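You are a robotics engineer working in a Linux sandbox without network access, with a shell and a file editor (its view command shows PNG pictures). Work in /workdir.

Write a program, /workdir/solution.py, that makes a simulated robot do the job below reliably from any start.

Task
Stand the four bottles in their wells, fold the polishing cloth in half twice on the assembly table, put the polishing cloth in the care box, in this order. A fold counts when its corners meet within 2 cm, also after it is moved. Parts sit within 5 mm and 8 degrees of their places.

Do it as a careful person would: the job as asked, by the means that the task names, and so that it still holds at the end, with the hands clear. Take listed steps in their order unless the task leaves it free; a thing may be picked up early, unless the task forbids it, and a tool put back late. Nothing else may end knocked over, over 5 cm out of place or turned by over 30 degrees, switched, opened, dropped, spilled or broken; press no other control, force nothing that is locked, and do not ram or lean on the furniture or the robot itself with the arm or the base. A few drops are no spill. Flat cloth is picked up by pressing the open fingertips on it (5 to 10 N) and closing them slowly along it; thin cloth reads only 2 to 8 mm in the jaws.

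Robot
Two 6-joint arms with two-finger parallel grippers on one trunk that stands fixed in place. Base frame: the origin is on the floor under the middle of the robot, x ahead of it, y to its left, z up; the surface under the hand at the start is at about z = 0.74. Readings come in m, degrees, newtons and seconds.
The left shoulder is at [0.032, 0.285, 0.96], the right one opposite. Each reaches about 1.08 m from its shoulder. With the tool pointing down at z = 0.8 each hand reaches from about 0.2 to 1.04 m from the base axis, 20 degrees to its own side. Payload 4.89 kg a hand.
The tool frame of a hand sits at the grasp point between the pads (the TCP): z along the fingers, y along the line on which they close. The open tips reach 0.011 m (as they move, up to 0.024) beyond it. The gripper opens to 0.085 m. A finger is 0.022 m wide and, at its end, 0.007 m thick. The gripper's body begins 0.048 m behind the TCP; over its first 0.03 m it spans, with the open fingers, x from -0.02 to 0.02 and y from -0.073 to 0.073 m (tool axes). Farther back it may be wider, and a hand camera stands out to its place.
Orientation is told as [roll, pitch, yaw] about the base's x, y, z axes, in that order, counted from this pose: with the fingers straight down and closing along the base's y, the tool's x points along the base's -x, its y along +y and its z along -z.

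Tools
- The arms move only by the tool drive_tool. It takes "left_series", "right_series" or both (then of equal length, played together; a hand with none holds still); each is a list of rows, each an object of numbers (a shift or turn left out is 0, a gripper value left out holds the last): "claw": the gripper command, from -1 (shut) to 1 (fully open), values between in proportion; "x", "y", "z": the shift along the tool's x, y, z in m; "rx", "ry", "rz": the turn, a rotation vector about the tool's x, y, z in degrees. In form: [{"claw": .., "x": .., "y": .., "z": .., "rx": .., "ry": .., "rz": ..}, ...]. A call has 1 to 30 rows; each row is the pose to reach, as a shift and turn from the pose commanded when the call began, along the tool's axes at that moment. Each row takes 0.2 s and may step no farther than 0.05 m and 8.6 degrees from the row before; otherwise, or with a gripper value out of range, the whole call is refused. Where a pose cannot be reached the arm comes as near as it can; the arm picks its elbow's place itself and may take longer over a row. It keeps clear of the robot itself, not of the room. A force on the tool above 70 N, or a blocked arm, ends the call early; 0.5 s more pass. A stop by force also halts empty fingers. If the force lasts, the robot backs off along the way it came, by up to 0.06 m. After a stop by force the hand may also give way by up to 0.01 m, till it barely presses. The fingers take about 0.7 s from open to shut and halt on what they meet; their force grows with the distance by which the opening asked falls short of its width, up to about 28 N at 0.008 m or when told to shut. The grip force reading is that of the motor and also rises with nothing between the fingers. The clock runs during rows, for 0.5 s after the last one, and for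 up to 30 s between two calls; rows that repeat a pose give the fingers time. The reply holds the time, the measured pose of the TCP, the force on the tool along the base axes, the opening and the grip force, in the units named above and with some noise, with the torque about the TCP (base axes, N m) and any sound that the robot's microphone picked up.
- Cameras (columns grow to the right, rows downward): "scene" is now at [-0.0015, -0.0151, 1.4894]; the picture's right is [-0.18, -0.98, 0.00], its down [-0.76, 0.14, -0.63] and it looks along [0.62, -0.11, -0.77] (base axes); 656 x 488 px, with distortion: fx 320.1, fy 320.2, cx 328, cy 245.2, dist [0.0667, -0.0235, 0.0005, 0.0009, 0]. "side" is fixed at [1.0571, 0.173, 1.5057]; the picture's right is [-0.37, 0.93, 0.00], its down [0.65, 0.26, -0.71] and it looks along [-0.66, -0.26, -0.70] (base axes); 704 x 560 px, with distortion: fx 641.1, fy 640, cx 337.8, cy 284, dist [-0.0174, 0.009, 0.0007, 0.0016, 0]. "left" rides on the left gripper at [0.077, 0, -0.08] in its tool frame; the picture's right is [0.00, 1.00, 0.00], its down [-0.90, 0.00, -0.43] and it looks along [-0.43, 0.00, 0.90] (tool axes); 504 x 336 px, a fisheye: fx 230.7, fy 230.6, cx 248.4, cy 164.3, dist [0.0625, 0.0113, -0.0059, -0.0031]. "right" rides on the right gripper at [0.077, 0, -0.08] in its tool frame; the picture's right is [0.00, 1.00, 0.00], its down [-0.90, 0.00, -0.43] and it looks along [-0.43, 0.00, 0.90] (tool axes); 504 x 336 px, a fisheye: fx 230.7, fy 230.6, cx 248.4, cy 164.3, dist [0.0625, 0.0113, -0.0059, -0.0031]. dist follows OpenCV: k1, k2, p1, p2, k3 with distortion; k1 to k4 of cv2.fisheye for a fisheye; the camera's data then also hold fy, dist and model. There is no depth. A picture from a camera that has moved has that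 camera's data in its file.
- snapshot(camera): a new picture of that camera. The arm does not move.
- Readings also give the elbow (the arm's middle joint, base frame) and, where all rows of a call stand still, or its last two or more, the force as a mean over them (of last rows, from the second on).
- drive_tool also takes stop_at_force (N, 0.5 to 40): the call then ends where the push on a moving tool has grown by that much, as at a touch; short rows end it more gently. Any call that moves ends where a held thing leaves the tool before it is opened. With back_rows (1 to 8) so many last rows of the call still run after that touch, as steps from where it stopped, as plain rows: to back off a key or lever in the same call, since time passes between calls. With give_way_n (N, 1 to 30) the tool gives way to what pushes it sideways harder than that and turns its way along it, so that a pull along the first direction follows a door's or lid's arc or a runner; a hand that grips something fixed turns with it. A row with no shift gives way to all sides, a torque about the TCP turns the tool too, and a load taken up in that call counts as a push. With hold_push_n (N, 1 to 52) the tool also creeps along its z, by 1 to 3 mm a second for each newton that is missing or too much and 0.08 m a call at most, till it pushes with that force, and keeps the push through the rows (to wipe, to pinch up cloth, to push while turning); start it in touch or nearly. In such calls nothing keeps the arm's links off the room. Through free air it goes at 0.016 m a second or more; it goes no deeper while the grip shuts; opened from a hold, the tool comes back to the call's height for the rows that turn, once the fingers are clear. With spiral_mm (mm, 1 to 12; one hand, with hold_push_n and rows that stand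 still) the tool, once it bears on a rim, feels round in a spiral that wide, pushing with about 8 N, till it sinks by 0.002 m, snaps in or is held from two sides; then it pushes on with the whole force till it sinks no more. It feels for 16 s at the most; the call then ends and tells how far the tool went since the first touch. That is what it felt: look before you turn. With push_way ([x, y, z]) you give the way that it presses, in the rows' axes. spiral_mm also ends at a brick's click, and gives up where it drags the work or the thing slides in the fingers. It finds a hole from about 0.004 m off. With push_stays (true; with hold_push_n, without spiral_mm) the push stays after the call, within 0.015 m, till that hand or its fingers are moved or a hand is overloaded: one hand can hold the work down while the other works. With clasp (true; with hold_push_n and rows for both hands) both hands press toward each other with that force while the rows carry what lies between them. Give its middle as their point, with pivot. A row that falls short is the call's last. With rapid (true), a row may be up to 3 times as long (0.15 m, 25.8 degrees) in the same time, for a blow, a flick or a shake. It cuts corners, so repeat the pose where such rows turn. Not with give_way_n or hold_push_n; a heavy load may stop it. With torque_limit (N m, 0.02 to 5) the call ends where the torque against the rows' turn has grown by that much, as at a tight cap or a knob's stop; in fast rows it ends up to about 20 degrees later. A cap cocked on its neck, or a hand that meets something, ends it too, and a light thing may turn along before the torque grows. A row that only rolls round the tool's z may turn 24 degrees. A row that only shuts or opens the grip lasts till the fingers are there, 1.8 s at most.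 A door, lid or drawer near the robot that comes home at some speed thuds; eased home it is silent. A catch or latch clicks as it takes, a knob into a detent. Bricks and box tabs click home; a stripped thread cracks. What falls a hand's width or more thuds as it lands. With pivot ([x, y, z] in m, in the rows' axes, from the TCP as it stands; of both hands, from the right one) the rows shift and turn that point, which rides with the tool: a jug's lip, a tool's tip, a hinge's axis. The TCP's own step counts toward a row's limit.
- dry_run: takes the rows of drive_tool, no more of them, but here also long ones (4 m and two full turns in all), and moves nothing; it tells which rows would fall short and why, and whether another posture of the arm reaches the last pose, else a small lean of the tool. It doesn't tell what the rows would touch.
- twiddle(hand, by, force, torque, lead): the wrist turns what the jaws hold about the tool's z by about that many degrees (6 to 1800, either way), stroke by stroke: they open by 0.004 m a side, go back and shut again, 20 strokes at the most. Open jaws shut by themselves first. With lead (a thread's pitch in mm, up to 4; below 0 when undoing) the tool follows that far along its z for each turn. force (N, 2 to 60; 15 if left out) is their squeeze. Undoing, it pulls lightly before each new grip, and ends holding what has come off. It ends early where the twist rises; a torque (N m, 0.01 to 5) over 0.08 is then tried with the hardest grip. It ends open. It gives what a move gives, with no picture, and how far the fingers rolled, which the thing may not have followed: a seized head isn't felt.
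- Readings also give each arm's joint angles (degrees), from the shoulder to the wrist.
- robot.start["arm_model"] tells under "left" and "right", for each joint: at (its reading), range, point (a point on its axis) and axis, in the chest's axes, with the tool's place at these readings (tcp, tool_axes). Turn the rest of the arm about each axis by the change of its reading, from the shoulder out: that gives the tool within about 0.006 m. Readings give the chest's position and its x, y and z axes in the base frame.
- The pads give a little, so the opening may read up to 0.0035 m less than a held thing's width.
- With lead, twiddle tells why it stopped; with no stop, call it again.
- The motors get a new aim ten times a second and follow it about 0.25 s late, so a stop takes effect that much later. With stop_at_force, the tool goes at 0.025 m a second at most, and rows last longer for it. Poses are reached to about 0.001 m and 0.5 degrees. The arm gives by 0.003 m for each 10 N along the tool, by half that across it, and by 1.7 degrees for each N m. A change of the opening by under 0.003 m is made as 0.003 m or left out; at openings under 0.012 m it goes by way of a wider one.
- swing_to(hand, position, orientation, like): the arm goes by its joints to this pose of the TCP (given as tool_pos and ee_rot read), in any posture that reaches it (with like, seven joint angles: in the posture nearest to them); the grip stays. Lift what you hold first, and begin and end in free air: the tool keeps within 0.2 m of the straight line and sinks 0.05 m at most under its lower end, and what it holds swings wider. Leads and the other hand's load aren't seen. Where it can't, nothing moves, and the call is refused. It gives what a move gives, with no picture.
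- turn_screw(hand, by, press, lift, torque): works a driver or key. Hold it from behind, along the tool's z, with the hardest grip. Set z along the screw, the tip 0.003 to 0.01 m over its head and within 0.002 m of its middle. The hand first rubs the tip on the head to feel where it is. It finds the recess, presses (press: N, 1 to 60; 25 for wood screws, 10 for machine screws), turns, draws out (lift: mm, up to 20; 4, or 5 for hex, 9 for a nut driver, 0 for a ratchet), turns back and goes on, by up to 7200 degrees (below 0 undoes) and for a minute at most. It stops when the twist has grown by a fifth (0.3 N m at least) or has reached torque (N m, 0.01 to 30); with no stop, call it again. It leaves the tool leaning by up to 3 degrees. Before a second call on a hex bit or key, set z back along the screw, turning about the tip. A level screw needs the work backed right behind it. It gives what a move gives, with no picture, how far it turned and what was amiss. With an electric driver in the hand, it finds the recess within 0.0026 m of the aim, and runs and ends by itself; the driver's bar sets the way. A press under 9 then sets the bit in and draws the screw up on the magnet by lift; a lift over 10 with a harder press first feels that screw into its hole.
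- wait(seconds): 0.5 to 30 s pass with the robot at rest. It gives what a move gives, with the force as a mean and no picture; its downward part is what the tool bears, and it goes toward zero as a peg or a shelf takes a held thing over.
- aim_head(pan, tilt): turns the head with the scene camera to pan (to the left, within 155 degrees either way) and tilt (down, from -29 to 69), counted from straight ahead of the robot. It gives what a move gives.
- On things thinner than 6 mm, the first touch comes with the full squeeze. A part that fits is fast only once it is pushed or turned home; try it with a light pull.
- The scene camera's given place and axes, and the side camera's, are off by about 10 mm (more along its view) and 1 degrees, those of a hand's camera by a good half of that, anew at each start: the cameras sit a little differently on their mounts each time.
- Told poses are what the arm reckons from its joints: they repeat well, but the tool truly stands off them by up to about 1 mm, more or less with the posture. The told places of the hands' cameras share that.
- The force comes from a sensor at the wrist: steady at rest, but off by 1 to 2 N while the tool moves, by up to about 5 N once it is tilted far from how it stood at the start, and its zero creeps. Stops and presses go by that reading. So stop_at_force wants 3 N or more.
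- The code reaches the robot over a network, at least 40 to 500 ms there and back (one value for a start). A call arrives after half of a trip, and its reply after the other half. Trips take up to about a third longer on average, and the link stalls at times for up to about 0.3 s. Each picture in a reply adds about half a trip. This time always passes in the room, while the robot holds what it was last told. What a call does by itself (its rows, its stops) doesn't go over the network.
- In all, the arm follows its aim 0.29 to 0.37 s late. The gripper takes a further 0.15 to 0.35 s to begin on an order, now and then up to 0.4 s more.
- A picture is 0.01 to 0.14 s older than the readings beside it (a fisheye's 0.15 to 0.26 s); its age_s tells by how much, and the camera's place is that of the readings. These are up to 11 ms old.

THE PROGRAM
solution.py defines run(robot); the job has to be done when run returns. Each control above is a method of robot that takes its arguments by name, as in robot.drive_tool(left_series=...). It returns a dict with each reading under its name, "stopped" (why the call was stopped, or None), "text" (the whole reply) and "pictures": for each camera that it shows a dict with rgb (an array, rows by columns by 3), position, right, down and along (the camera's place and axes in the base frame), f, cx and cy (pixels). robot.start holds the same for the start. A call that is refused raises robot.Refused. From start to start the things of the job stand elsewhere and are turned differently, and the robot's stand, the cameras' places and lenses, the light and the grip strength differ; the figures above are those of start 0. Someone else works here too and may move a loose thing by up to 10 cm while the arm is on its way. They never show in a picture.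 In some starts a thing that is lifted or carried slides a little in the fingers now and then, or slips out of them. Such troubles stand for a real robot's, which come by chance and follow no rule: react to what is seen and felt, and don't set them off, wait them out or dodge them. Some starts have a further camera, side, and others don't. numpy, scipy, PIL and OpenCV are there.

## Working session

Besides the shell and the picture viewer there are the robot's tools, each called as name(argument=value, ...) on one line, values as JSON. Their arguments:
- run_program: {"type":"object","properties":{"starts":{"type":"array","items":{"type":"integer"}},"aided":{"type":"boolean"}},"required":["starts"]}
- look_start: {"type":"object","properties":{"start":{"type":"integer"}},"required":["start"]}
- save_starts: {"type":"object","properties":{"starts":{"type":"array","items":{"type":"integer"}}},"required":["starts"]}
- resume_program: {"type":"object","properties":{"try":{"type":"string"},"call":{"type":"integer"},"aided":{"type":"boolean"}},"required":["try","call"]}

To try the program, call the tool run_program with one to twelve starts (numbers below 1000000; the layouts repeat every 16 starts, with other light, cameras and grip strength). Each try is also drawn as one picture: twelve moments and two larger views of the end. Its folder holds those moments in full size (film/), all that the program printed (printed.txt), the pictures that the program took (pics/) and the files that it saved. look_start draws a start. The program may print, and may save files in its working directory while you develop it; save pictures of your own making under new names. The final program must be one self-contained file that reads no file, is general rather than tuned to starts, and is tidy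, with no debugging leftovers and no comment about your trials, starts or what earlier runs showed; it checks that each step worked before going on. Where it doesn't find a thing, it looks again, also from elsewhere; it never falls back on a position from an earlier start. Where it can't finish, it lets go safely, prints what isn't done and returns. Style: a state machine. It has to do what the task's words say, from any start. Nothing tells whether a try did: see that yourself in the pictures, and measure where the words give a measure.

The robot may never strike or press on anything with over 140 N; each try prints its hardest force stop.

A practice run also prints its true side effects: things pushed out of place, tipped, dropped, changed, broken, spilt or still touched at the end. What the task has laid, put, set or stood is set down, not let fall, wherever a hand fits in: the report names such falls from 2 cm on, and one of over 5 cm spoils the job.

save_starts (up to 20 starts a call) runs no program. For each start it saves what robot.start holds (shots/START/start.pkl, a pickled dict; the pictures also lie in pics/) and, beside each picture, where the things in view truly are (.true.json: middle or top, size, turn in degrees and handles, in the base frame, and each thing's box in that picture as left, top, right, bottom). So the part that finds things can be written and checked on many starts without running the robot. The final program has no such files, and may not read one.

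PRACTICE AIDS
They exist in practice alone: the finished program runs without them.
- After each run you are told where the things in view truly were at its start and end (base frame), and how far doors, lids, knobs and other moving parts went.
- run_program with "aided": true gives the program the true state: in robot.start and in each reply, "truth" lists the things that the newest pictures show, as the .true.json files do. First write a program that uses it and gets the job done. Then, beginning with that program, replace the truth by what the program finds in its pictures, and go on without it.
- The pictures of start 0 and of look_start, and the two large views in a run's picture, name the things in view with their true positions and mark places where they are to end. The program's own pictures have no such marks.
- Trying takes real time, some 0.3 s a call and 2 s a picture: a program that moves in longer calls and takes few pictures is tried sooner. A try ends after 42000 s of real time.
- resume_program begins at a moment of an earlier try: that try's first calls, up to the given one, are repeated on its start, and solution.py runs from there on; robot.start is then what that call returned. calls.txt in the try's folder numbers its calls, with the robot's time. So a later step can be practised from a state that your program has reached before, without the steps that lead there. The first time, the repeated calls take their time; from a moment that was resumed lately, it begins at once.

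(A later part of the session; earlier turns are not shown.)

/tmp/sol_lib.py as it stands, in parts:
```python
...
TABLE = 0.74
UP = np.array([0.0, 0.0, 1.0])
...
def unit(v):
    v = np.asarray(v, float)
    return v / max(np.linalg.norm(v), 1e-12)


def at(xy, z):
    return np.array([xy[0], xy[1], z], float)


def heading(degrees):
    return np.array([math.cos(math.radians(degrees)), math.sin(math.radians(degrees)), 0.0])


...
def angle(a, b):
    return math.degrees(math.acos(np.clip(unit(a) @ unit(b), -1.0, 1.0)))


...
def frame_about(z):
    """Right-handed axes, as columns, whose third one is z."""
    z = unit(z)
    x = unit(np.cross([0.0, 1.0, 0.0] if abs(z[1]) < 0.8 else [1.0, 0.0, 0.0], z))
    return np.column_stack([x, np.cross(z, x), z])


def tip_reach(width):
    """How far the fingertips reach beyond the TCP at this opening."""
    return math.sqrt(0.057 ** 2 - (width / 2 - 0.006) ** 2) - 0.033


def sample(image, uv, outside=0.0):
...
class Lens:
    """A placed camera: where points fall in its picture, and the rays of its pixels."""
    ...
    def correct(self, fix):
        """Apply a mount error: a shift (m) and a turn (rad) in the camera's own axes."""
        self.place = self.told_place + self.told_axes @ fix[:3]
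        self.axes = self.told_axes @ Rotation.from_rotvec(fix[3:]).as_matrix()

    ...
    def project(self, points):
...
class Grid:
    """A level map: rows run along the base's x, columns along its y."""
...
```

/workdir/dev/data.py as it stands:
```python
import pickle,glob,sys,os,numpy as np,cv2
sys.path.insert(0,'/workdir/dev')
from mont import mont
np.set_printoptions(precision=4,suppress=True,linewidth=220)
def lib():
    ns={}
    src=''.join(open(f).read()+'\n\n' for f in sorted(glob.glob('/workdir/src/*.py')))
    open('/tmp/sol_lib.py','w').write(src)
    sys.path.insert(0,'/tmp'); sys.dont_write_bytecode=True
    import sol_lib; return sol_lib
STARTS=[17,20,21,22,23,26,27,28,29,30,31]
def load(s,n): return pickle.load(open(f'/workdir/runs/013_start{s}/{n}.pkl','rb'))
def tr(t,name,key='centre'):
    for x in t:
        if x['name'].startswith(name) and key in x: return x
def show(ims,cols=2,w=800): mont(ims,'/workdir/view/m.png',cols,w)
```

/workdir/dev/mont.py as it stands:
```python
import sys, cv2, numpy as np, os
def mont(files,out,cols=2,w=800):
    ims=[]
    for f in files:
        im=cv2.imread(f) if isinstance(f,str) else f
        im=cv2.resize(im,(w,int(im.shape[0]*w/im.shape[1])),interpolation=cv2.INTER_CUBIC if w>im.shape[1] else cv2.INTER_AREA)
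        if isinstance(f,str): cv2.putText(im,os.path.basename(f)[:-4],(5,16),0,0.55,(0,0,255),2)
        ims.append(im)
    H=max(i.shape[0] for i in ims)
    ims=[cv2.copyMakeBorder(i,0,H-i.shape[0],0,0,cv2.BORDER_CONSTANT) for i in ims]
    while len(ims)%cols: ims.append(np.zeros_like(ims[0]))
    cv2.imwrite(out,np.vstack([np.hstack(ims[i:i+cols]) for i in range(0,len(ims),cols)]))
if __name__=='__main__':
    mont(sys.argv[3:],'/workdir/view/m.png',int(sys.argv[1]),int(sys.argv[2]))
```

```bash
cd /workdir; cat > src/20_gripper.py <<'E'
# ---------------------------------------------------------------- the gripper and its camera

# Edges of one half of the open gripper's outline as its own camera sees it (tool frame, mm).
OUTLINE = np.array([
    [[10.6, 48.0, 9.3], [10.6, 43.5, 9.0]], [[9.0, 42.35, 10.7], [-9.0, 42.4, 10.4]],
    [[-10.3, 42.6, 7.0], [-10.25, 42.6, -22.0]], [[12.9, 70.1, -68.4], [12.7, 73.3, -43.8]],
    [[7.85, 65.1, -32.5], [8.1, 60.0, -30.85]], [[11.15, 13.8, -48.25], [11.15, 7.8, -48.25]],
    [[11.1, 6.2, -48.65], [11.0, 0.8, -50.05]]]) / 1000
CAMERA_AT = np.array([0.0768, 0.0, -0.0806])
CAMERA_AXES = np.array([[0.0, -0.9025, -0.4307], [1.0, 0.0, 0.0], [0.0, -0.4307, 0.9025]])
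MIRROR = np.array([1.0, -1.0, 1.0])


def in_tool_frame(picture):
    """The same picture, with its camera placed in the tool's own frame."""
    return dict(picture, position=CAMERA_AT, right=CAMERA_AXES[:, 0], down=CAMERA_AXES[:, 1],
                along=CAMERA_AXES[:, 2])


def calibrate_mount(picture):
    """The mount error of a hand camera, from the outline of its open fingers; None if that isn't seen."""
    lens = Lens(in_tool_frame(picture))
    red = picture["rgb"][..., 0].astype(np.float32)
    share = np.linspace(0, 1, 10)[None, :, None]
    half = (OUTLINE[:, :1] * (1 - share) + OUTLINE[:, 1:] * share).reshape(-1, 3)
    along = np.repeat(OUTLINE[:, 1] - OUTLINE[:, 0], 10, axis=0)
    points, along = np.vstack([half, half * MIRROR]), np.vstack([along, -along * MIRROR])

    def outward():
        uv = lens.project(points)
        t = lens.project(points + 0.01 * along) - uv
        return uv, t[:, ::-1] * [-1, 1] / np.linalg.norm(t, axis=1)[:, None]

    uv, normal = outward()
    steps = np.arange(-0.018, 0.0181, 0.001)
    shifts = np.stack(np.meshgrid(steps, steps, steps[::2]), -1).reshape(-1, 3)
    moved = lens.project(points[None] - (shifts @ lens.axes.T)[:, None])
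    soft = cv2.GaussianBlur(red, (0, 0), 1.5)
    contrast = sample(soft, moved + 3 * normal, np.nan) - sample(soft, moved - 3 * normal, np.nan)
    fix = np.r_[shifts[np.nan_to_num(np.clip(contrast, -40, 60)).sum(1).argmax()], 0, 0, 0]
    spread = np.array([0.009] * 3 + [0.018] * 3)
    for span in (5, 3, 2):
        lens.correct(fix)
        uv, normal = outward()
        offset, strength = find_edges(red, uv, normal, span)
        good = strength > 2
        edge = uv + offset[:, None] * normal

        def misfit(x):
            lens.correct(x)
            return np.r_[((lens.project(points) - edge) * normal).sum(1)[good], x / spread]

        fit = least_squares(misfit, fix, loss="soft_l1", f_scale=0.4, x_scale=0.001)
        fix = fit.x
    return fix if good.sum() > 55 and np.median(np.abs(fit.fun)) < 0.35 else None


def find_edges(image, uv, normal, span):
    """Where, within span pixels along each normal, the image rises most steeply, and how steeply."""
    offsets = np.arange(-span - 1, span + 1.01, 0.25)
    profile = sample(image, uv[:, None] + offsets[None, :, None] * normal[:, None], np.nan)
    slope = ndimage.gaussian_filter1d(profile, 3, order=1, mode="nearest")
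    whole = np.isfinite(slope).all(1)
    slope = np.nan_to_num(slope)
    best, rows = slope.argmax(1), np.arange(len(uv))
    inner = np.clip(best, 2, len(offsets) - 3)
    a, b, c = slope[rows, inner - 1], slope[rows, inner], slope[rows, inner + 1]
    fine = np.clip(0.5 * (a - c) / np.minimum(a - 2 * b + c, -1e-9), -1, 1)
    return offsets[inner] + 0.25 * fine, np.where(whole & (best == inner), b, 0.0)


def block(x, y, z, step=1.0):
    """Points on the faces of a box that spans the ranges x, y and z."""
    lines = [np.linspace(a, b, max(2, int(math.ceil(abs(b - a) / step)) + 1)) for a, b in (x, y, z)]
    grid = np.stack(np.meshgrid(*lines, indexing="ij"), -1)
    face = np.ones(grid.shape[:3], bool)
    face[1:-1, 1:-1, 1:-1] = False
    return grid[face]


def drum(radius, z, step=1.0, count=16):
    """Points on a cylinder about the z axis."""
    ring = radius * np.array([heading(a) for a in np.arange(count) * 360 / count])
    levels = np.linspace(z[0], z[1], max(2, int(math.ceil(abs(z[1] - z[0]) / step)) + 1))
    return np.vstack([ring + level * UP for level in levels])


def finger_parts(width, step=1.0):
    """The convex parts of both fingers at this opening, as points in the tool frame."""
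    h, e = width / 2, tip_reach(width)
    knuckle = block((-0.0195, 0.0195), (h + 0.001, h + 0.013), (e - 0.052, e - 0.039), step)
    outer = block((-0.0135, 0.0135), (h + 0.019, h + 0.032), (e - 0.057, e - 0.043), step)
    hinge = block((-0.0195, 0.0195), (0.007, 0.019), (-0.09, -0.08), step)
    elbow = block((-0.0135, 0.0135), (0.055, 0.069), (-0.098, -0.086), step)
    pad = block((-0.011, 0.011), (h, h + 0.0072), (e - 0.0375, e), step)
    back = np.vstack([block((-0.007, 0.007), (h, h + 0.011), (e - 0.012, e - 0.007), step),
                      block((-0.008, 0.008), (h, h + 0.016), (e - 0.045, e - 0.036), step)])
    parts = [pad, back, np.vstack([knuckle, outer])]
    for a, b in ((knuckle, hinge), (outer, elbow)):
        parts.append(np.vstack([a, b, (a + b.mean(0) - a.mean(0)) * 0.5 + a * 0.5]))
    return parts + [part * MIRROR for part in parts]


def palm_parts(step=1.0):
    return [block((-0.013, 0.013), (-0.015, 0.015), (-0.06, -0.048), step),
            block((-0.02, 0.02), (-0.03, 0.03), (-0.08, -0.056), step),
            block((-0.032, 0.032), (-0.032, 0.032), (-0.1, -0.078), step)]


def gripper_mask(picture, fix, width):
    """The pixels of a hand camera's picture that its own gripper may cover."""
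    lens = Lens(in_tool_frame(picture), fix)
    mask = np.zeros(picture["rgb"].shape[:2], np.uint8)
    for part in finger_parts(width) + palm_parts():
        uv = np.clip(lens.project(part), -500, 1500)
        cv2.fillConvexPoly(mask, cv2.convexHull(np.round(uv).astype(np.int32)), 1)
    return cv2.dilate(mask, np.ones((5, 5), np.uint8)) > 0
E
cat >> dev/data.py <<'E'
def fixes(S):
    f='/tmp/fixes.pkl'
    if not os.path.exists(f): pickle.dump({(s,h):S.calibrate_mount(load(s,'a_'+h)[0]) for s in STARTS+[19] for h in('left','right')},open(f,'wb'))
    return pickle.load(open(f,'rb'))
E
rm -f /tmp/fixes.pkl; time python3 - <<'E'
import sys; sys.path.insert(0,'/workdir/dev')
from data import *
S=lib(); F=fixes(S); print([k for k in F if F[k] is None]); ims=[]
for s in (17,29):
    p,t,l=load(s,'e_right'); m=S.gripper_mask(p,F[s,'right'],0.085); im=p['rgb'][...,::-1].copy(); im[m,2]+=60; ims.append(im)
# colour statistics
def col(p,L,P):
    v=S.sample(p['rgb'].astype(np.float32),L.project(P)); m=np.median(v,0)+1; return m
for s in STARTS:
    o=[]
    for n,h in(('a_right','right'),('e_right','right'),('a_left','left')):
        p,t,l=load(s,n); L=S.Lens(p,F[s,h]); T=np.array(tr(load(s,'a_right')[1],'assembly','top')['top'])
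        g=S.Grid(T+[-0.1,0.2,0],(0.2,0.2),0.01); m=col(p,L,g.points(0.74).reshape(-1,3))
        o.append('%3.0f %5.2f %5.2f'%(m[1],np.log(m[0]/m[1]),np.log(m[2]/m[1])))
        if n=='e_right': ref=m
    p,t,l=load(s,'e_right'); L=S.Lens(p,F[s,'right']); rng=np.random.default_rng(0)
    for nm in('cleaner','filler','sealer','polish b','polishing','care box','care kit'):
        x=tr(t,nm)
        if x is None: o.append(' '*16); continue
        m=col(p,L,np.array(x['centre'])+([0,0.14,0] if nm=='care kit' else 0)+rng.normal(size=(200,3))*0.007)/ref
        o.append('%s %4.2f %5.2f %5.2f'%(nm[:3],m[1],np.log(m[0]/m[1]),np.log(m[2]/m[1])))
    print(s,'|'.join(o))
show(ims,2,700)
E
```

```text
[]
17 167  0.12 -0.25|163  0.12 -0.24|139  0.03 -0.26|cle 1.37 -0.16  0.25|fil 1.02 -0.19  0.30|sea 0.67 -0.79  0.35|pol 0.42 -0.17  0.26|pol 0.88 -0.64 -0.25|car 0.81  0.08 -0.09|car 0.85 -0.01 -0.01
20 145  0.08 -0.26|169  0.09 -0.28|132  0.07 -0.25|cle 1.24 -0.13  0.25|fil 1.03 -0.16  0.31|sea 0.79 -0.75  0.36|pol 0.87  0.24 -0.42|pol 0.57 -0.63 -0.33|car 0.80  0.12 -0.08|car 1.07  0.01  0.01
21 144  0.10 -0.25|164  0.10 -0.25|142  0.11 -0.28|cle 1.41 -0.16  0.26|fil 0.39 -0.13  0.30|sea 0.57 -0.56  0.32|pol 0.51  0.26 -0.50|pol 0.88 -0.68 -0.28|car 0.85  0.08 -0.06|car 0.62 -0.01  0.00
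22 173  0.07 -0.24|197  0.07 -0.24|165  0.13 -0.28|cle 1.28 -0.14  0.25|fil 0.42 -0.18  0.31|sea 0.01 -0.07  0.24|pol 0.53  0.23 -0.34|pol 0.83 -0.59 -0.22|car 0.77  0.08 -0.09|car 0.51  0.03 -0.02
23 172  0.09 -0.21|173  0.12 -0.22|147  0.06 -0.25|cle 1.36 -0.15  0.24|fil 0.57 -0.13  0.25|sea 0.75 -0.81  0.35|pol 0.39 -0.17  0.24|pol 0.79 -0.59 -0.20|car 0.82  0.08 -0.09|car 1.01 -0.02  0.02
26 132  0.06 -0.25|136  0.07 -0.25|132  0.09 -0.26|cle 1.41 -0.14  0.25|fil 0.96 -0.18  0.31|sea 0.58 -0.75  0.33|pol 0.58  0.19 -0.20|pol 0.93 -0.63 -0.23|car 0.81  0.10 -0.05|car 1.01 -0.02  0.03
27 121  0.12 -0.27|164  0.11 -0.27|113  0.04 -0.28|cle 1.45 -0.14  0.27|fil 0.54 -0.12  0.22|sea 0.62 -0.75  0.35|pol 0.72  0.25 -0.40|pol 0.83 -0.66 -0.27|car 0.77  0.09 -0.06|car 1.04 -0.02  0.04
28 128  0.12 -0.28|142  0.12 -0.27|136  0.06 -0.25|cle 1.25 -0.14  0.24|fil 0.70 -0.22  0.32|sea 0.75 -0.83  0.37|pol 0.37 -0.15  0.23|pol 0.75 -0.67 -0.26|car 0.80  0.09 -0.08|car 0.99 -0.02  0.01
29 171  0.10 -0.26|178  0.09 -0.26|148  0.13 -0.29|cle 1.40 -0.15  0.26|fil 0.01 -0.09  0.26|sea 0.62 -0.71  0.33|pol 0.40  0.15  0.07|pol 0.91 -0.66 -0.28|car 0.82  0.09 -0.07|car 0.86  0.01  0.02
30 134  0.18 -0.30|161  0.17 -0.32|113  0.10 -0.32|cle 1.37 -0.15  0.27|fil 1.07 -0.18  0.32|sea 0.58 -0.72  0.35|pol 0.89  0.24 -0.51|pol 0.62 -0.56 -0.23|car 0.80  0.09 -0.06|car 1.04 -0.02  0.03
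31 148  0.14 -0.31|155  0.16 -0.31|163  0.08 -0.28|cle 1.33 -0.15  0.25|fil 0.57 -0.13  0.23|sea 0.76 -0.81  0.36|pol 0.88  0.23 -0.56|pol 0.91 -0.63 -0.24|car 0.85  0.08 -0.09|car 1.02 -0.02  0.02
real	0m13.093s
user	0m10.720s
sys	0m3.288s
```

View /workdir/view/m.png

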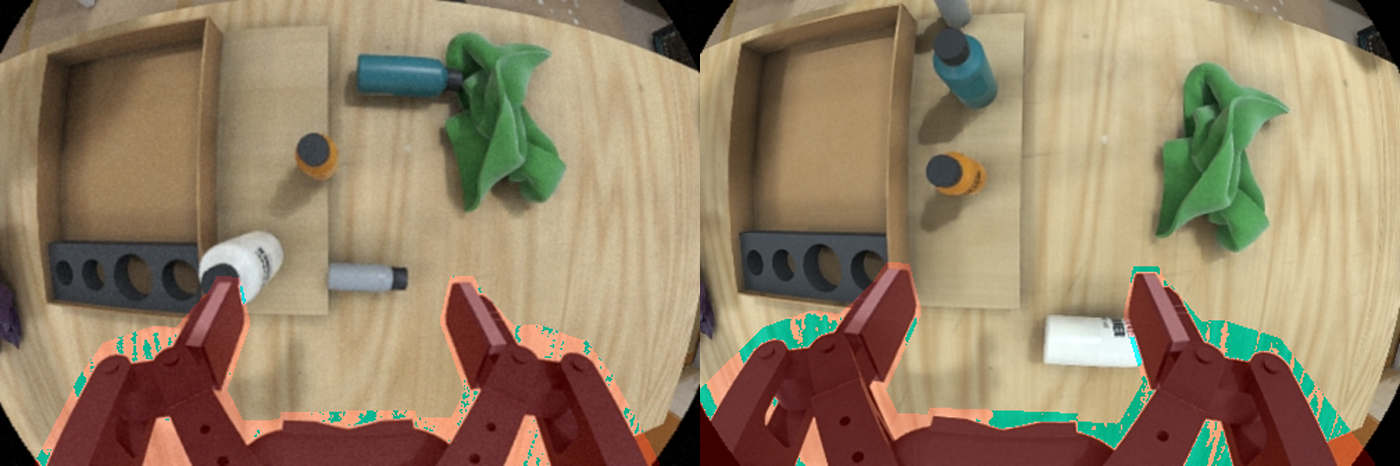

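```bash
cd /workdir; python3 - <<'E'
import sys; sys.path.insert(0,'/workdir/dev')
from data import *
S=lib(); F=fixes(S); ims=[]
for s,n,nm in ((29,'e_right','cleaner'),(27,'f_right','cleaner'),(17,'f_right','sealer'),(31,'e_right','sealer'),(31,'f_right','polish b'),(30,'e_right','polish b'),(17,'e_right','filler'),(30,'e_right','filler')):
    p,t,l=load(s,n); L=S.Lens(p,F[s,'right']); x=tr(t,nm); c=np.array(x['centre']); print(x)
    g=S.Grid(c,(0.035,0.07),0.0002); im=S.sample(p['rgb'],L.project(g.points(c[2])))[...,::-1].copy()
    for k in range(0,701,50): cv2.line(im,(k,0),(k,12),(0,0,255),1)
    for k in range(25,351,50): cv2.line(im,(0,k),(12,k),(0,0,255),1)
    ims.append(im)
show(ims,2,700)
E
```

```text
{'name': 'cleaner bottle', 'centre': [0.661, -0.161, 0.765], 'size': [0.051, 0.051, 0.124], 'yaw': -3.0, 'tilt': 90, 'foot_top_z': [0.738, 0.793]}
{'name': 'cleaner bottle', 'centre': [0.567, 0.052, 0.765], 'size': [0.051, 0.051, 0.124], 'yaw': 178.0, 'tilt': 90, 'foot_top_z': [0.729, 0.801]}
{'name': 'sealer bottle', 'centre': [0.524, -0.165, 0.761], 'size': [0.042, 0.042, 0.109], 'yaw': 179.0, 'tilt': 90, 'foot_top_z': [0.732, 0.789]}
{'name': 'sealer bottle', 'centre': [0.593, -0.069, 0.761], 'size': [0.042, 0.042, 0.109], 'yaw': -179.0, 'tilt': 90, 'foot_top_z': [0.732, 0.789]}
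{'name': 'polish bottle', 'centre': [0.519, -0.084, 0.757], 'size': [0.035, 0.035, 0.094], 'yaw': 180.0, 'tilt': 90, 'foot_top_z': [0.733, 0.781]}
{'name': 'polish bottle', 'centre': [0.554, 0.018, 0.757], 'size': [0.035, 0.035, 0.094], 'yaw': -179.0, 'tilt': 90, 'foot_top_z': [0.732, 0.782]}
{'name': 'filler bottle', 'centre': [0.737, -0.208, 0.754], 'size': [0.029, 0.029, 0.082], 'yaw': 178.0, 'tilt': 90, 'foot_top_z': [0.735, 0.774]}
{'name': 'filler bottle', 'centre': [0.487, -0.004, 0.754], 'size': [0.029, 0.029, 0.082], 'yaw': -179.0, 'tilt': 90, 'foot_top_z': [0.735, 0.774]}
```

View /workdir/view/m.png

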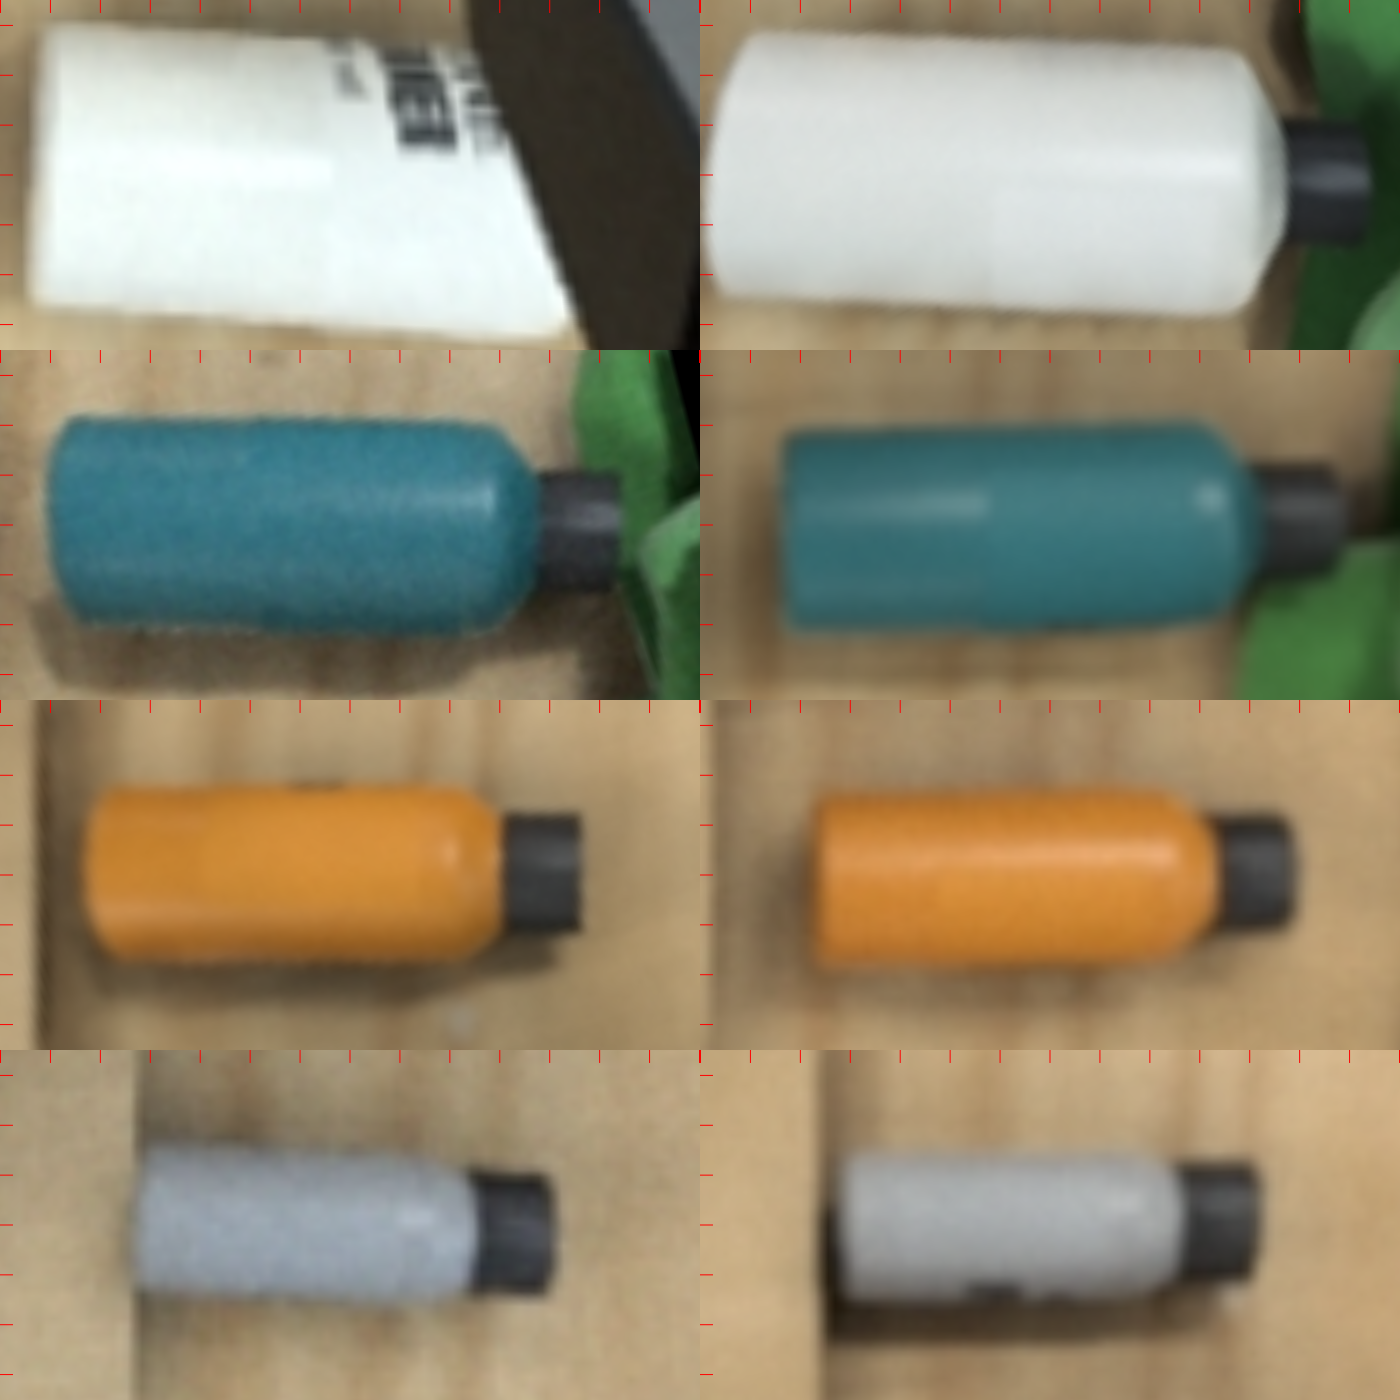

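```bash
cd /workdir; cat > src/30_shot.py <<'E'
# ---------------------------------------------------------------- pictures and colours

def ramp(value, low, high):
    return np.clip((value - low) / (high - low), 0.0, 1.0)


def chroma(rgb):
    """Red and blue against green, as logarithms, and the brightness."""
    soft = cv2.GaussianBlur(rgb.astype(np.float32), (0, 0), 0.7) + 4
    return np.log(soft[..., 0] / soft[..., 1]), np.log(soft[..., 2] / soft[..., 1]), soft[..., 1]


def wood_tint(picture):
    """The commonest colour of the bright middle of a picture that looks down on the table."""
    red, blue, light = chroma(picture["rgb"])
    rows, cols = light.shape
    middle = (slice(rows // 5, rows), slice(cols // 8, -cols // 8))
    bright = light[middle] > np.percentile(light[middle], 55)
    values = np.stack([red[middle][bright], blue[middle][bright]], -1)
    tint = np.median(values, 0)
    for _ in range(5):
        tint = values[np.linalg.norm(values - tint, axis=1) < 0.06].mean(0)
    return tint


class Shot:
    """A hand camera's picture, sorted by colour; colours count from that of the table's wood."""

    def __init__(self, picture, fix, tint, width):
        self.lens = Lens(picture, fix)
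        self.rgb = picture["rgb"].astype(np.float32)
        red, blue, light = chroma(picture["rgb"])
        self.red, self.blue = red - np.float32(tint[0]), blue - np.float32(tint[1])
        rows, cols = np.indices(light.shape)
        off_axis = np.hypot(cols - self.lens.centre[0], rows - self.lens.centre[1]) / self.lens.focal[0]
        self.known = (~gripper_mask(picture, fix, width) & (off_axis < 1.12)).astype(np.float32)
        woody = (np.hypot(self.red - 0.03, self.blue + 0.02) < 0.1) & (self.known > 0)
        self.light = light / np.float32(np.percentile(light[woody], 75) if woody.sum() > 2000 else 160.0)
        self._maps = {}

    def colour(self, name):
        """How much each pixel looks like the named material, from 0 to 1."""
        if name not in self._maps:
            r, b, light = self.red, self.blue, self.light
            neutral = ramp(b, 0.07, 0.19) * ramp(r, -0.5, -0.36) * ramp(r, 0.12, 0.02)
            self._maps[name] = {
                "white": lambda: neutral * ramp(light, 0.42, 0.6),
                "grey": lambda: neutral * ramp(light, 0.36, 0.5) * ramp(light, 1.45, 1.25),
                "black": lambda: ramp(b, 0.04, 0.16) * ramp(r, -0.5, -0.36) * ramp(light, 0.62, 0.42),
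                "teal": lambda: ramp(r, -0.26, -0.46) * ramp(b, 0.04, 0.16),
                "orange": lambda: ramp(r - b, 0.25, 0.45) * ramp(r, 0.04, 0.12),
                "green": lambda: ramp(r, -0.14, -0.38) * ramp(b, 0.12, 0.02),
                "slate": lambda: ramp(b, 0.12, 0.26) * ramp(r, -0.46, -0.34) * ramp(r, 0.0, -0.08)
                * ramp(light, 0.8, 0.6),
                "card": lambda: ramp(r - b, 0.06, 0.13) * ramp(r - b, 0.42, 0.3),
                "wood": lambda: ramp(np.hypot(r - 0.8 * np.clip(-b, -0.03, 0.06), 0.8 * b), 0.085, 0.05),
            }[name]().astype(np.float32)
        return self._maps[name]

    def seen(self, points):
        return sample(self.known, self.lens.project(points))

    def look_up(self, name, points):
        return sample(self.colour(name) * self.known, self.lens.project(points))


def level_map(shots, name, grid, z):
    """The named colour on a level plane, averaged over the shots, and where any of them sees it."""
    points = grid.points(z)
    seen = sum(shot.seen(points) for shot in shots)
    value = sum(shot.look_up(name, points) for shot in shots)
    return (value / np.maximum(seen, 1e-3)).astype(np.float32), seen > 0.5
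E
cat > src/40_bottles.py <<'E'
# ---------------------------------------------------------------- finding bottles

CAP_RADIUS, CAP_HEIGHT, SHOULDER = 0.012, 0.014, 0.010


class Kind:
    def __init__(self, name, colour, diameter, height):
        self.name, self.colour, self.radius, self.height = name, colour, diameter / 2, height
        r, neck = self.radius, height - CAP_HEIGHT
        profile = [(r - 0.001, 0.0), (r, 0.0015), (r, neck - SHOULDER),
                   (r - 0.25 * (r - CAP_RADIUS), neck - 0.55 * SHOULDER), (CAP_RADIUS, neck)]
        self.body = np.vstack([drum(radius, (z, z), count=28)[:28] for radius, z in profile])
        self.cap = drum(CAP_RADIUS, (neck, height), count=20)


KINDS = [Kind("cleaner", "white", 0.0505, 0.124), Kind("sealer", "teal", 0.0415, 0.109),
         Kind("polish", "orange", 0.0345, 0.094), Kind("filler", "grey", 0.0285, 0.082)]


class Bottle:
    """A bottle's pose: the middle of its foot, and its axis from there toward the cap."""

    def __init__(self, kind, foot, axis, match=0.0):
        self.kind, self.foot, self.axis, self.match = kind, np.array(foot, float), unit(axis), match

    def along(self, distance):
        return self.foot + self.axis * distance

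    @property
    def middle(self):
        return self.along(self.kind.height / 2)

    @property
    def tilt(self):
        return angle(self.axis, UP)

    def place(self, points):
        return self.foot + points @ frame_about(self.axis).T

    def moved(self, rotation, shift):
        return Bottle(self.kind, rotation @ self.foot + shift, rotation @ self.axis, self.match)

    def distance(self, points):
        """Signed distance from the bottle's surface."""
        offset = points - self.foot
        z = offset @ self.axis
        r = np.linalg.norm(offset - z[..., None] * self.axis, axis=-1)
        neck, top = self.kind.height - CAP_HEIGHT, self.kind.height
        return np.minimum(corner_distance(r - self.kind.radius, np.abs(z - neck / 2) - neck / 2),
                          corner_distance(r - CAP_RADIUS, np.abs(z - top / 2) - top / 2))


def corner_distance(*beyond):
    beyond = np.stack(beyond, -1)
    return np.linalg.norm(np.maximum(beyond, 0), axis=-1) + np.minimum(beyond.max(-1), 0)


def silhouette_mask(lens, bottles, grow=2):
    mask = np.zeros(lens.size[::-1], np.uint8)
    for bottle in bottles:
        for part in (bottle.kind.body, bottle.kind.cap):
            uv = np.clip(lens.project(bottle.place(part)), -2000, 2000)
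            cv2.fillConvexPoly(mask, cv2.convexHull(np.round(uv).astype(np.int32)), 1)
    return cv2.dilate(mask, np.ones((2 * grow + 1,) * 2, np.uint8)) > 0


class Evidence:
    """What each pixel of a shot says for (+) or against (-) its being the body or the cap of a kind."""

    def __init__(self, shot, kind, others=()):
        own, black, green = shot.colour(kind.colour), shot.colour("black"), shot.colour("green")
        self.lens = shot.lens
        self.known = shot.known * ~silhouette_mask(shot.lens, others)
        self.own = own * self.known
        self.body = (2 * own - 1 + (1 - own) * (1.0 * black + 0.7 * green)) * self.known
        self.cap = (2 * black - 1 + (1 - black) * green) * self.known


class Patch:
    """An undistorted cut-out of the evidence, in which sums over outlines are quick to take."""

    def __init__(self, evidence, target, radius):
        self.place = evidence.lens.place
        self.axes = frame_about(target - self.place)
        half = min(radius / np.linalg.norm(target - self.place), 1.5)
        self.half = int(min(1.3 * evidence.lens.focal[0] * half, 200))
        self.focal = self.half / half
        v, u = (np.indices((2 * self.half + 1,) * 2) - self.half) / self.focal
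        uv = evidence.lens.project(self.place + np.stack([u, v, np.ones_like(u)], -1) @ self.axes.T)
        layers = sample(np.dstack([evidence.body, evidence.cap, evidence.known, evidence.own]), uv)
        self.sums = (np.cumsum(layers, axis=1) - layers / 2).astype(np.float32)
        self.pixel = (evidence.lens.focal[0] / self.focal) ** 2

    def outline(self, points):
        c = (points - self.place) @ self.axes
        uv = c[:, :2] / np.maximum(c[:, 2:], 0.01) * self.focal + self.half
        return cv2.convexHull(uv.astype(np.float32))[:, 0]

    def within(self, outline):
        """The sums of the four layers over a convex outline, by Green's theorem."""
        if outline is None or len(outline) < 3:
            return np.zeros(4)
        ring = np.vstack([outline, outline[:1]])
        run = np.r_[0, np.cumsum(np.hypot(*np.diff(ring, axis=0).T))]
        marks = np.linspace(0, run[-1], 241)
        u, v = np.interp(marks, run, ring[:, 0]), np.interp(marks, run, ring[:, 1])
        mid = np.stack([u[1:] + u[:-1], v[1:] + v[:-1]], -1)[None].astype(np.float32) / 2
        values = cv2.remap(self.sums, mid, None, cv2.INTER_LINEAR, borderMode=cv2.BORDER_REPLICATE)[0]
        sense = np.sign(u[:-1] @ np.diff(v) - v[:-1] @ np.diff(u))
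        return sense * self.pixel * (np.diff(v) @ values)

    def score(self, bottle):
        """The evidence for this pose, and the number of seen pixels that it covers."""
        body, cap = self.outline(bottle.place(bottle.kind.body)), self.outline(bottle.place(bottle.kind.cap))
        both = cv2.intersectConvexConvex(body, cap)[1]
        b, c, o = self.within(body), self.within(cap), self.within(None if both is None else both[:, 0])
        cap_in_front = (self.place - bottle.along(bottle.kind.height - CAP_HEIGHT)) @ bottle.axis > 0
        return b[0] + c[1] - o[0 if cap_in_front else 1], b[2] + c[2] - o[2]

    def spill(self, bottle):
        """The bottle's own colour in a band around its body, and the seen size of that band."""
        centre = np.array([0, 0, bottle.kind.height / 2])
        wide = centre + (bottle.kind.body - centre) * [1.45, 1.45, 1.15]
        sums = self.within(self.outline(bottle.place(wide))) - self.within(self.outline(bottle.place(bottle.kind.body)))
        return sums[3], sums[2]


def climb(gain, steps, smallest):
    """Maximise gain by a pattern search from zero, with these first steps."""
    x, steps = np.zeros(len(steps)), np.array(steps, float)
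    best, scale = gain(x), 1.0
    for _ in range(120):
        before = x.copy()
        for i in range(len(x)):
            for sign in (1, -1):
                trial = x.copy()
                trial[i] += sign * scale * steps[i]
                value = gain(trial)
                if value > best:
                    x, best = trial, value
                    break
        if np.array_equal(x, before):
            scale /= 2
            if scale < smallest:
                break
            continue
        while (value := gain(2 * x - before)) > best:
            before, x, best = x, 2 * x - before, value
    return x


def fit_bottle(evidence, guess, shifts, turns, smallest=0.04):
    """The pose near the guess that best explains the evidence, shifting and turning only as allowed."""
    kind, pivot = guess.kind, guess.middle
    patches = [Patch(e, pivot, kind.height / 2 + 0.04) for e in evidence]
    shifts, turns = np.reshape(shifts, (-1, 3)), np.reshape(turns, (-1, 3))

    def posed(x):
        axis = unit(guess.axis + np.cross(x[len(shifts):] @ turns, guess.axis))
        return Bottle(kind, pivot + x[:len(shifts)] @ shifts - axis * kind.height / 2, axis)

    def gain(x):
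        bottle = posed(x)
        return sum(patch.score(bottle)[0] for patch in patches) - 1e4 * (x[:len(shifts)] ** 2).sum()

    bottle = posed(climb(gain, [0.003] * len(shifts) + [0.06] * len(turns), smallest))
    score, seen = np.sum([patch.score(bottle) for patch in patches], 0)
    spill, band = np.sum([patch.spill(bottle) for patch in patches], 0)
    whole = min(2 * kind.radius * kind.height * (e.lens.focal[0] / np.linalg.norm(pivot - e.lens.place)) ** 2
                for e in evidence)
    bottle.match = score / max(seen, 0.45 * whole) - max(0.0, spill / max(band, 1.0) - 0.25)
    return bottle


def settle_bottle(evidence, guess):
    """Refine a resting bottle: upright, level or, where that fits clearly better, at a slant."""
    level = np.eye(3)[:2] if len(evidence) < 2 else np.eye(3)
    across = frame_about(guess.axis).T[:2]
    if guess.tilt < 10:
        bottle = fit_bottle(evidence, Bottle(guess.kind, guess.middle - UP * guess.kind.height / 2, UP), level, [])
    else:
        axis = unit(guess.axis * [1, 1, 0])
        bottle = fit_bottle(evidence, Bottle(guess.kind, guess.middle - axis * guess.kind.height / 2, axis),
                            level, [UP])
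    if len(evidence) < 2:
        return bottle
    slanted = fit_bottle(evidence, guess if 10 <= guess.tilt < 80 else bottle, level, across)
    return slanted if slanted.match > bottle.match + 0.03 else bottle


def find_bottle(shots, kind, others, support, near=None):
    """Search the shots for a bottle of this kind; support gives the height that a place rests things at."""
    evidence = [Evidence(shot, kind, others) for shot in shots]
    grid = Grid((0.65, -0.1), (0.5, 0.75), 0.006) if near is None else Grid(near, 0.15, 0.005)
    floor = support(grid.points(TABLE))
    r, h = kind.radius, kind.height
    hint = sum(sample(e.own, e.lens.project(grid.points(z))) for e in evidence for z in (TABLE + r, TABLE + h / 2))
    hint = ndimage.maximum_filter(ndimage.uniform_filter(hint, 3), 7) > 0.5
    hint &= np.isfinite(floor)
    if not hint.any():
        return None
    spots = grid.points(0.0)[hint] + floor[hint][:, None] * UP
    body = np.vstack([drum(0.8 * r, (0.004, h - 0.028), 0.02, 6), [[0, 0, 0.3 * h]]])
    cap = drum(0.006, (h - 0.009, h - 0.003), count=3)
    tries = []
    for axis in [UP] + [heading(a) for a in range(0, 360, 15)]:
        feet = spots if axis[2] else spots + r * UP - axis * h / 2
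        frame, value = frame_about(axis), 0.0
        for e in evidence:
            value = value + sample(e.body, e.lens.project(feet[:, None] + body @ frame.T)).mean(1) \
                + 0.4 * sample(e.cap, e.lens.project(feet[:, None] + cap @ frame.T)).mean(1)
        tries += [(value[i], Bottle(kind, feet[i], axis)) for i in np.argsort(-value)[:40]]
    starts = []
    for _, bottle in sorted(tries, key=lambda t: -t[0]):
        alike = [b for b in starts if (b.tilt < 45) == (bottle.tilt < 45)]
        if len(alike) < 3 and all(np.linalg.norm(b.middle - bottle.middle) > 0.03 or angle(b.axis, bottle.axis) > 60
                                  for b in alike):
            starts.append(bottle)
    fits = [fit_bottle(evidence, b, np.eye(3)[:2], [UP] if b.tilt > 45 else [], 0.3) for b in starts]
    fits = [settle_bottle(evidence, b) for b in sorted(fits, key=lambda b: -b.match)[:2] if b.match > 0.2]
    best = max(fits, key=lambda b: b.match, default=None)
    return best if best is not None and best.match > 0.55 else None
E
cat >> dev/data.py <<'E'
def shot(S,F,s,n,cache={}):
    h=n.split('_')[1]; p,t,l=load(s,n)
    if (s,h) not in cache: cache[s,h]=S.wood_tint(load(s,'a_'+h)[0])
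    return S.Shot(p,F[s,h],cache[s,h],l[h+'_gripper_width'])
def alltruth(s):
    T={}
    for n in('a_scene','a_left','a_right'):
        for x in load(s,n)[1]: T[x['name']+('_top' if 'top' in x else '')]=x
    return T
E
cat > dev/t_bottles.py <<'E'
import sys,time; sys.path.insert(0,'/workdir/dev')
from data import *
S=lib(); F=fixes(S)
names=sys.argv[1].split(',')
for s in STARTS:
    T=alltruth(s); shots=[shot(S,F,s,n) for n in names]; bc=np.array(T['care kit board']['centre']); tc=np.array(T['assembly table_top']['top'])
    def support(P):
        z=np.where((abs(P[...,0]-bc[0])<0.16)&(abs(P[...,1]-bc[1])<0.18),0.746,0.746)
        return np.where((abs(P[...,0]-tc[0])<0.42)&(abs(P[...,1]-tc[1])<0.67),z,np.nan)
    found=[]; o=[]; t0=time.time()
    for k in S.KINDS:
        b=S.find_bottle(shots,k,found,support); x=T[k.name+' bottle']
        if b is None: o.append(k.name+' NONE'); continue
        found.append(b); o.append('%s %s t%2.0f/%2d m%.2f'%(k.name[:3],((b.middle-x['centre'])*1000).round(1),b.tilt,x['tilt'],b.match))
    print(s,' | '.join(o),'%.1fs'%(time.time()-t0))
E
python3 dev/t_bottles.py a_right,e_right
```

```text
17 cle [ 1.2 -2.  -2.8] t 0/ 0 m0.84 | sea [ 0.4 -0.8 -4.4] t90/90 m0.84 | pol [400.4 637.2  -4.1] t 0/ 0 m0.81 | fil [ 0.1 -2.6  1.4] t90/90 m0.85 4.8s
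20 cle [1.6 0.4 1.8] t97/90 m0.80 | sea [ 0.2  1.5 -8.5] t90/90 m0.87 | pol [-0.6 -1.7 -2.2] t90/90 m0.79 | fil [-0.4 -0.9  0.2] t90/90 m0.87 5.2s
21 cle [-1.4 -0.7 -1.1] t 0/ 0 m0.91 | sea [-5.2 -1.8 -8.1] t 2/ 0 m0.84 | pol [-5.6 -1.8 -8.8] t 0/ 0 m0.80 | fil [-1.9 -1.  -3.2] t 0/ 0 m0.91 4.2s
22 cle [ 1.1 -0.9 -2.1] t 0/ 0 m0.84 | sea [-3.3  3.1 -6.1] t90/90 m0.89 | pol [ 0.8 -0.9 -1.5] t 0/ 0 m0.68 | fil [ 191.9 -556.6  -26.8] t90/ 0 m0.87 3.7s
23 cle [ 1.8 -0.6 -5.1] t 0/ 0 m0.78 | sea [-1.4  1.2 -7.9] t90/90 m0.85 | pol [ 0.7 -1.1 -6.2] t 0/ 0 m0.63 | fil [ 224.2 -536.1  -24.9] t90/ 0 m0.86 3.8s
26 cle [-1.7  0.8 -2. ] t90/90 m0.88 | sea [-4.6 -0.7 -4.4] t 0/ 0 m0.81 | pol [-3.   0.  -1.6] t90/90 m0.77 | fil [-1.6 -1.   4. ] t90/90 m0.87 3.6s
27 cle [-1.3  0.3  1.8] t90/90 m0.91 | sea [ 0.7 -0.9 -1.6] t 0/ 0 m0.73 | pol [ 3.1 -3.1  4. ] t90/90 m0.75 | fil [-0.7 -1.1 -1.1] t 0/ 0 m0.79 3.3s
28 cle [-2.5 -1.  -5.6] t 0/ 0 m0.82 | sea [-0.2 -1.3 -1.9] t90/90 m0.88 | pol [ 0.4 -0.8 -3.8] t 0/ 0 m0.68 | fil [ 279.7 -619.5    9.2] t90/90 m0.84 5.2s
29 cle [ 0.5 -0.7  1.8] t90/90 m0.91 | sea [-2.5 -2.  -5.5] t 0/ 0 m0.81 | pol [-0.6 -1.8 -4.5] t 0/ 0 m0.77 | fil [-2.7 -1.5 -5.2] t 0/ 0 m0.87 5.1s
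30 cle [-0.3 -0.1 -1.7] t 0/ 0 m0.82 | sea [-0.7 -1.2 -4.2] t 0/ 0 m0.67 | pol [ 0.4 -1.4 -0.7] t90/90 m0.80 | fil [ 0.5 -1.5  2.3] t106/90 m0.89 5.6s
31 cle [ 1.1  0.  -3. ] t 0/ 0 m0.79 | sea [ 1.   2.4 -5.9] t90/90 m0.85 | pol [509.4 518.4   6.2] t90/90 m0.92 | fil [ 224.5 -484.    23.2] t67/ 0 m0.83 4.7s
```

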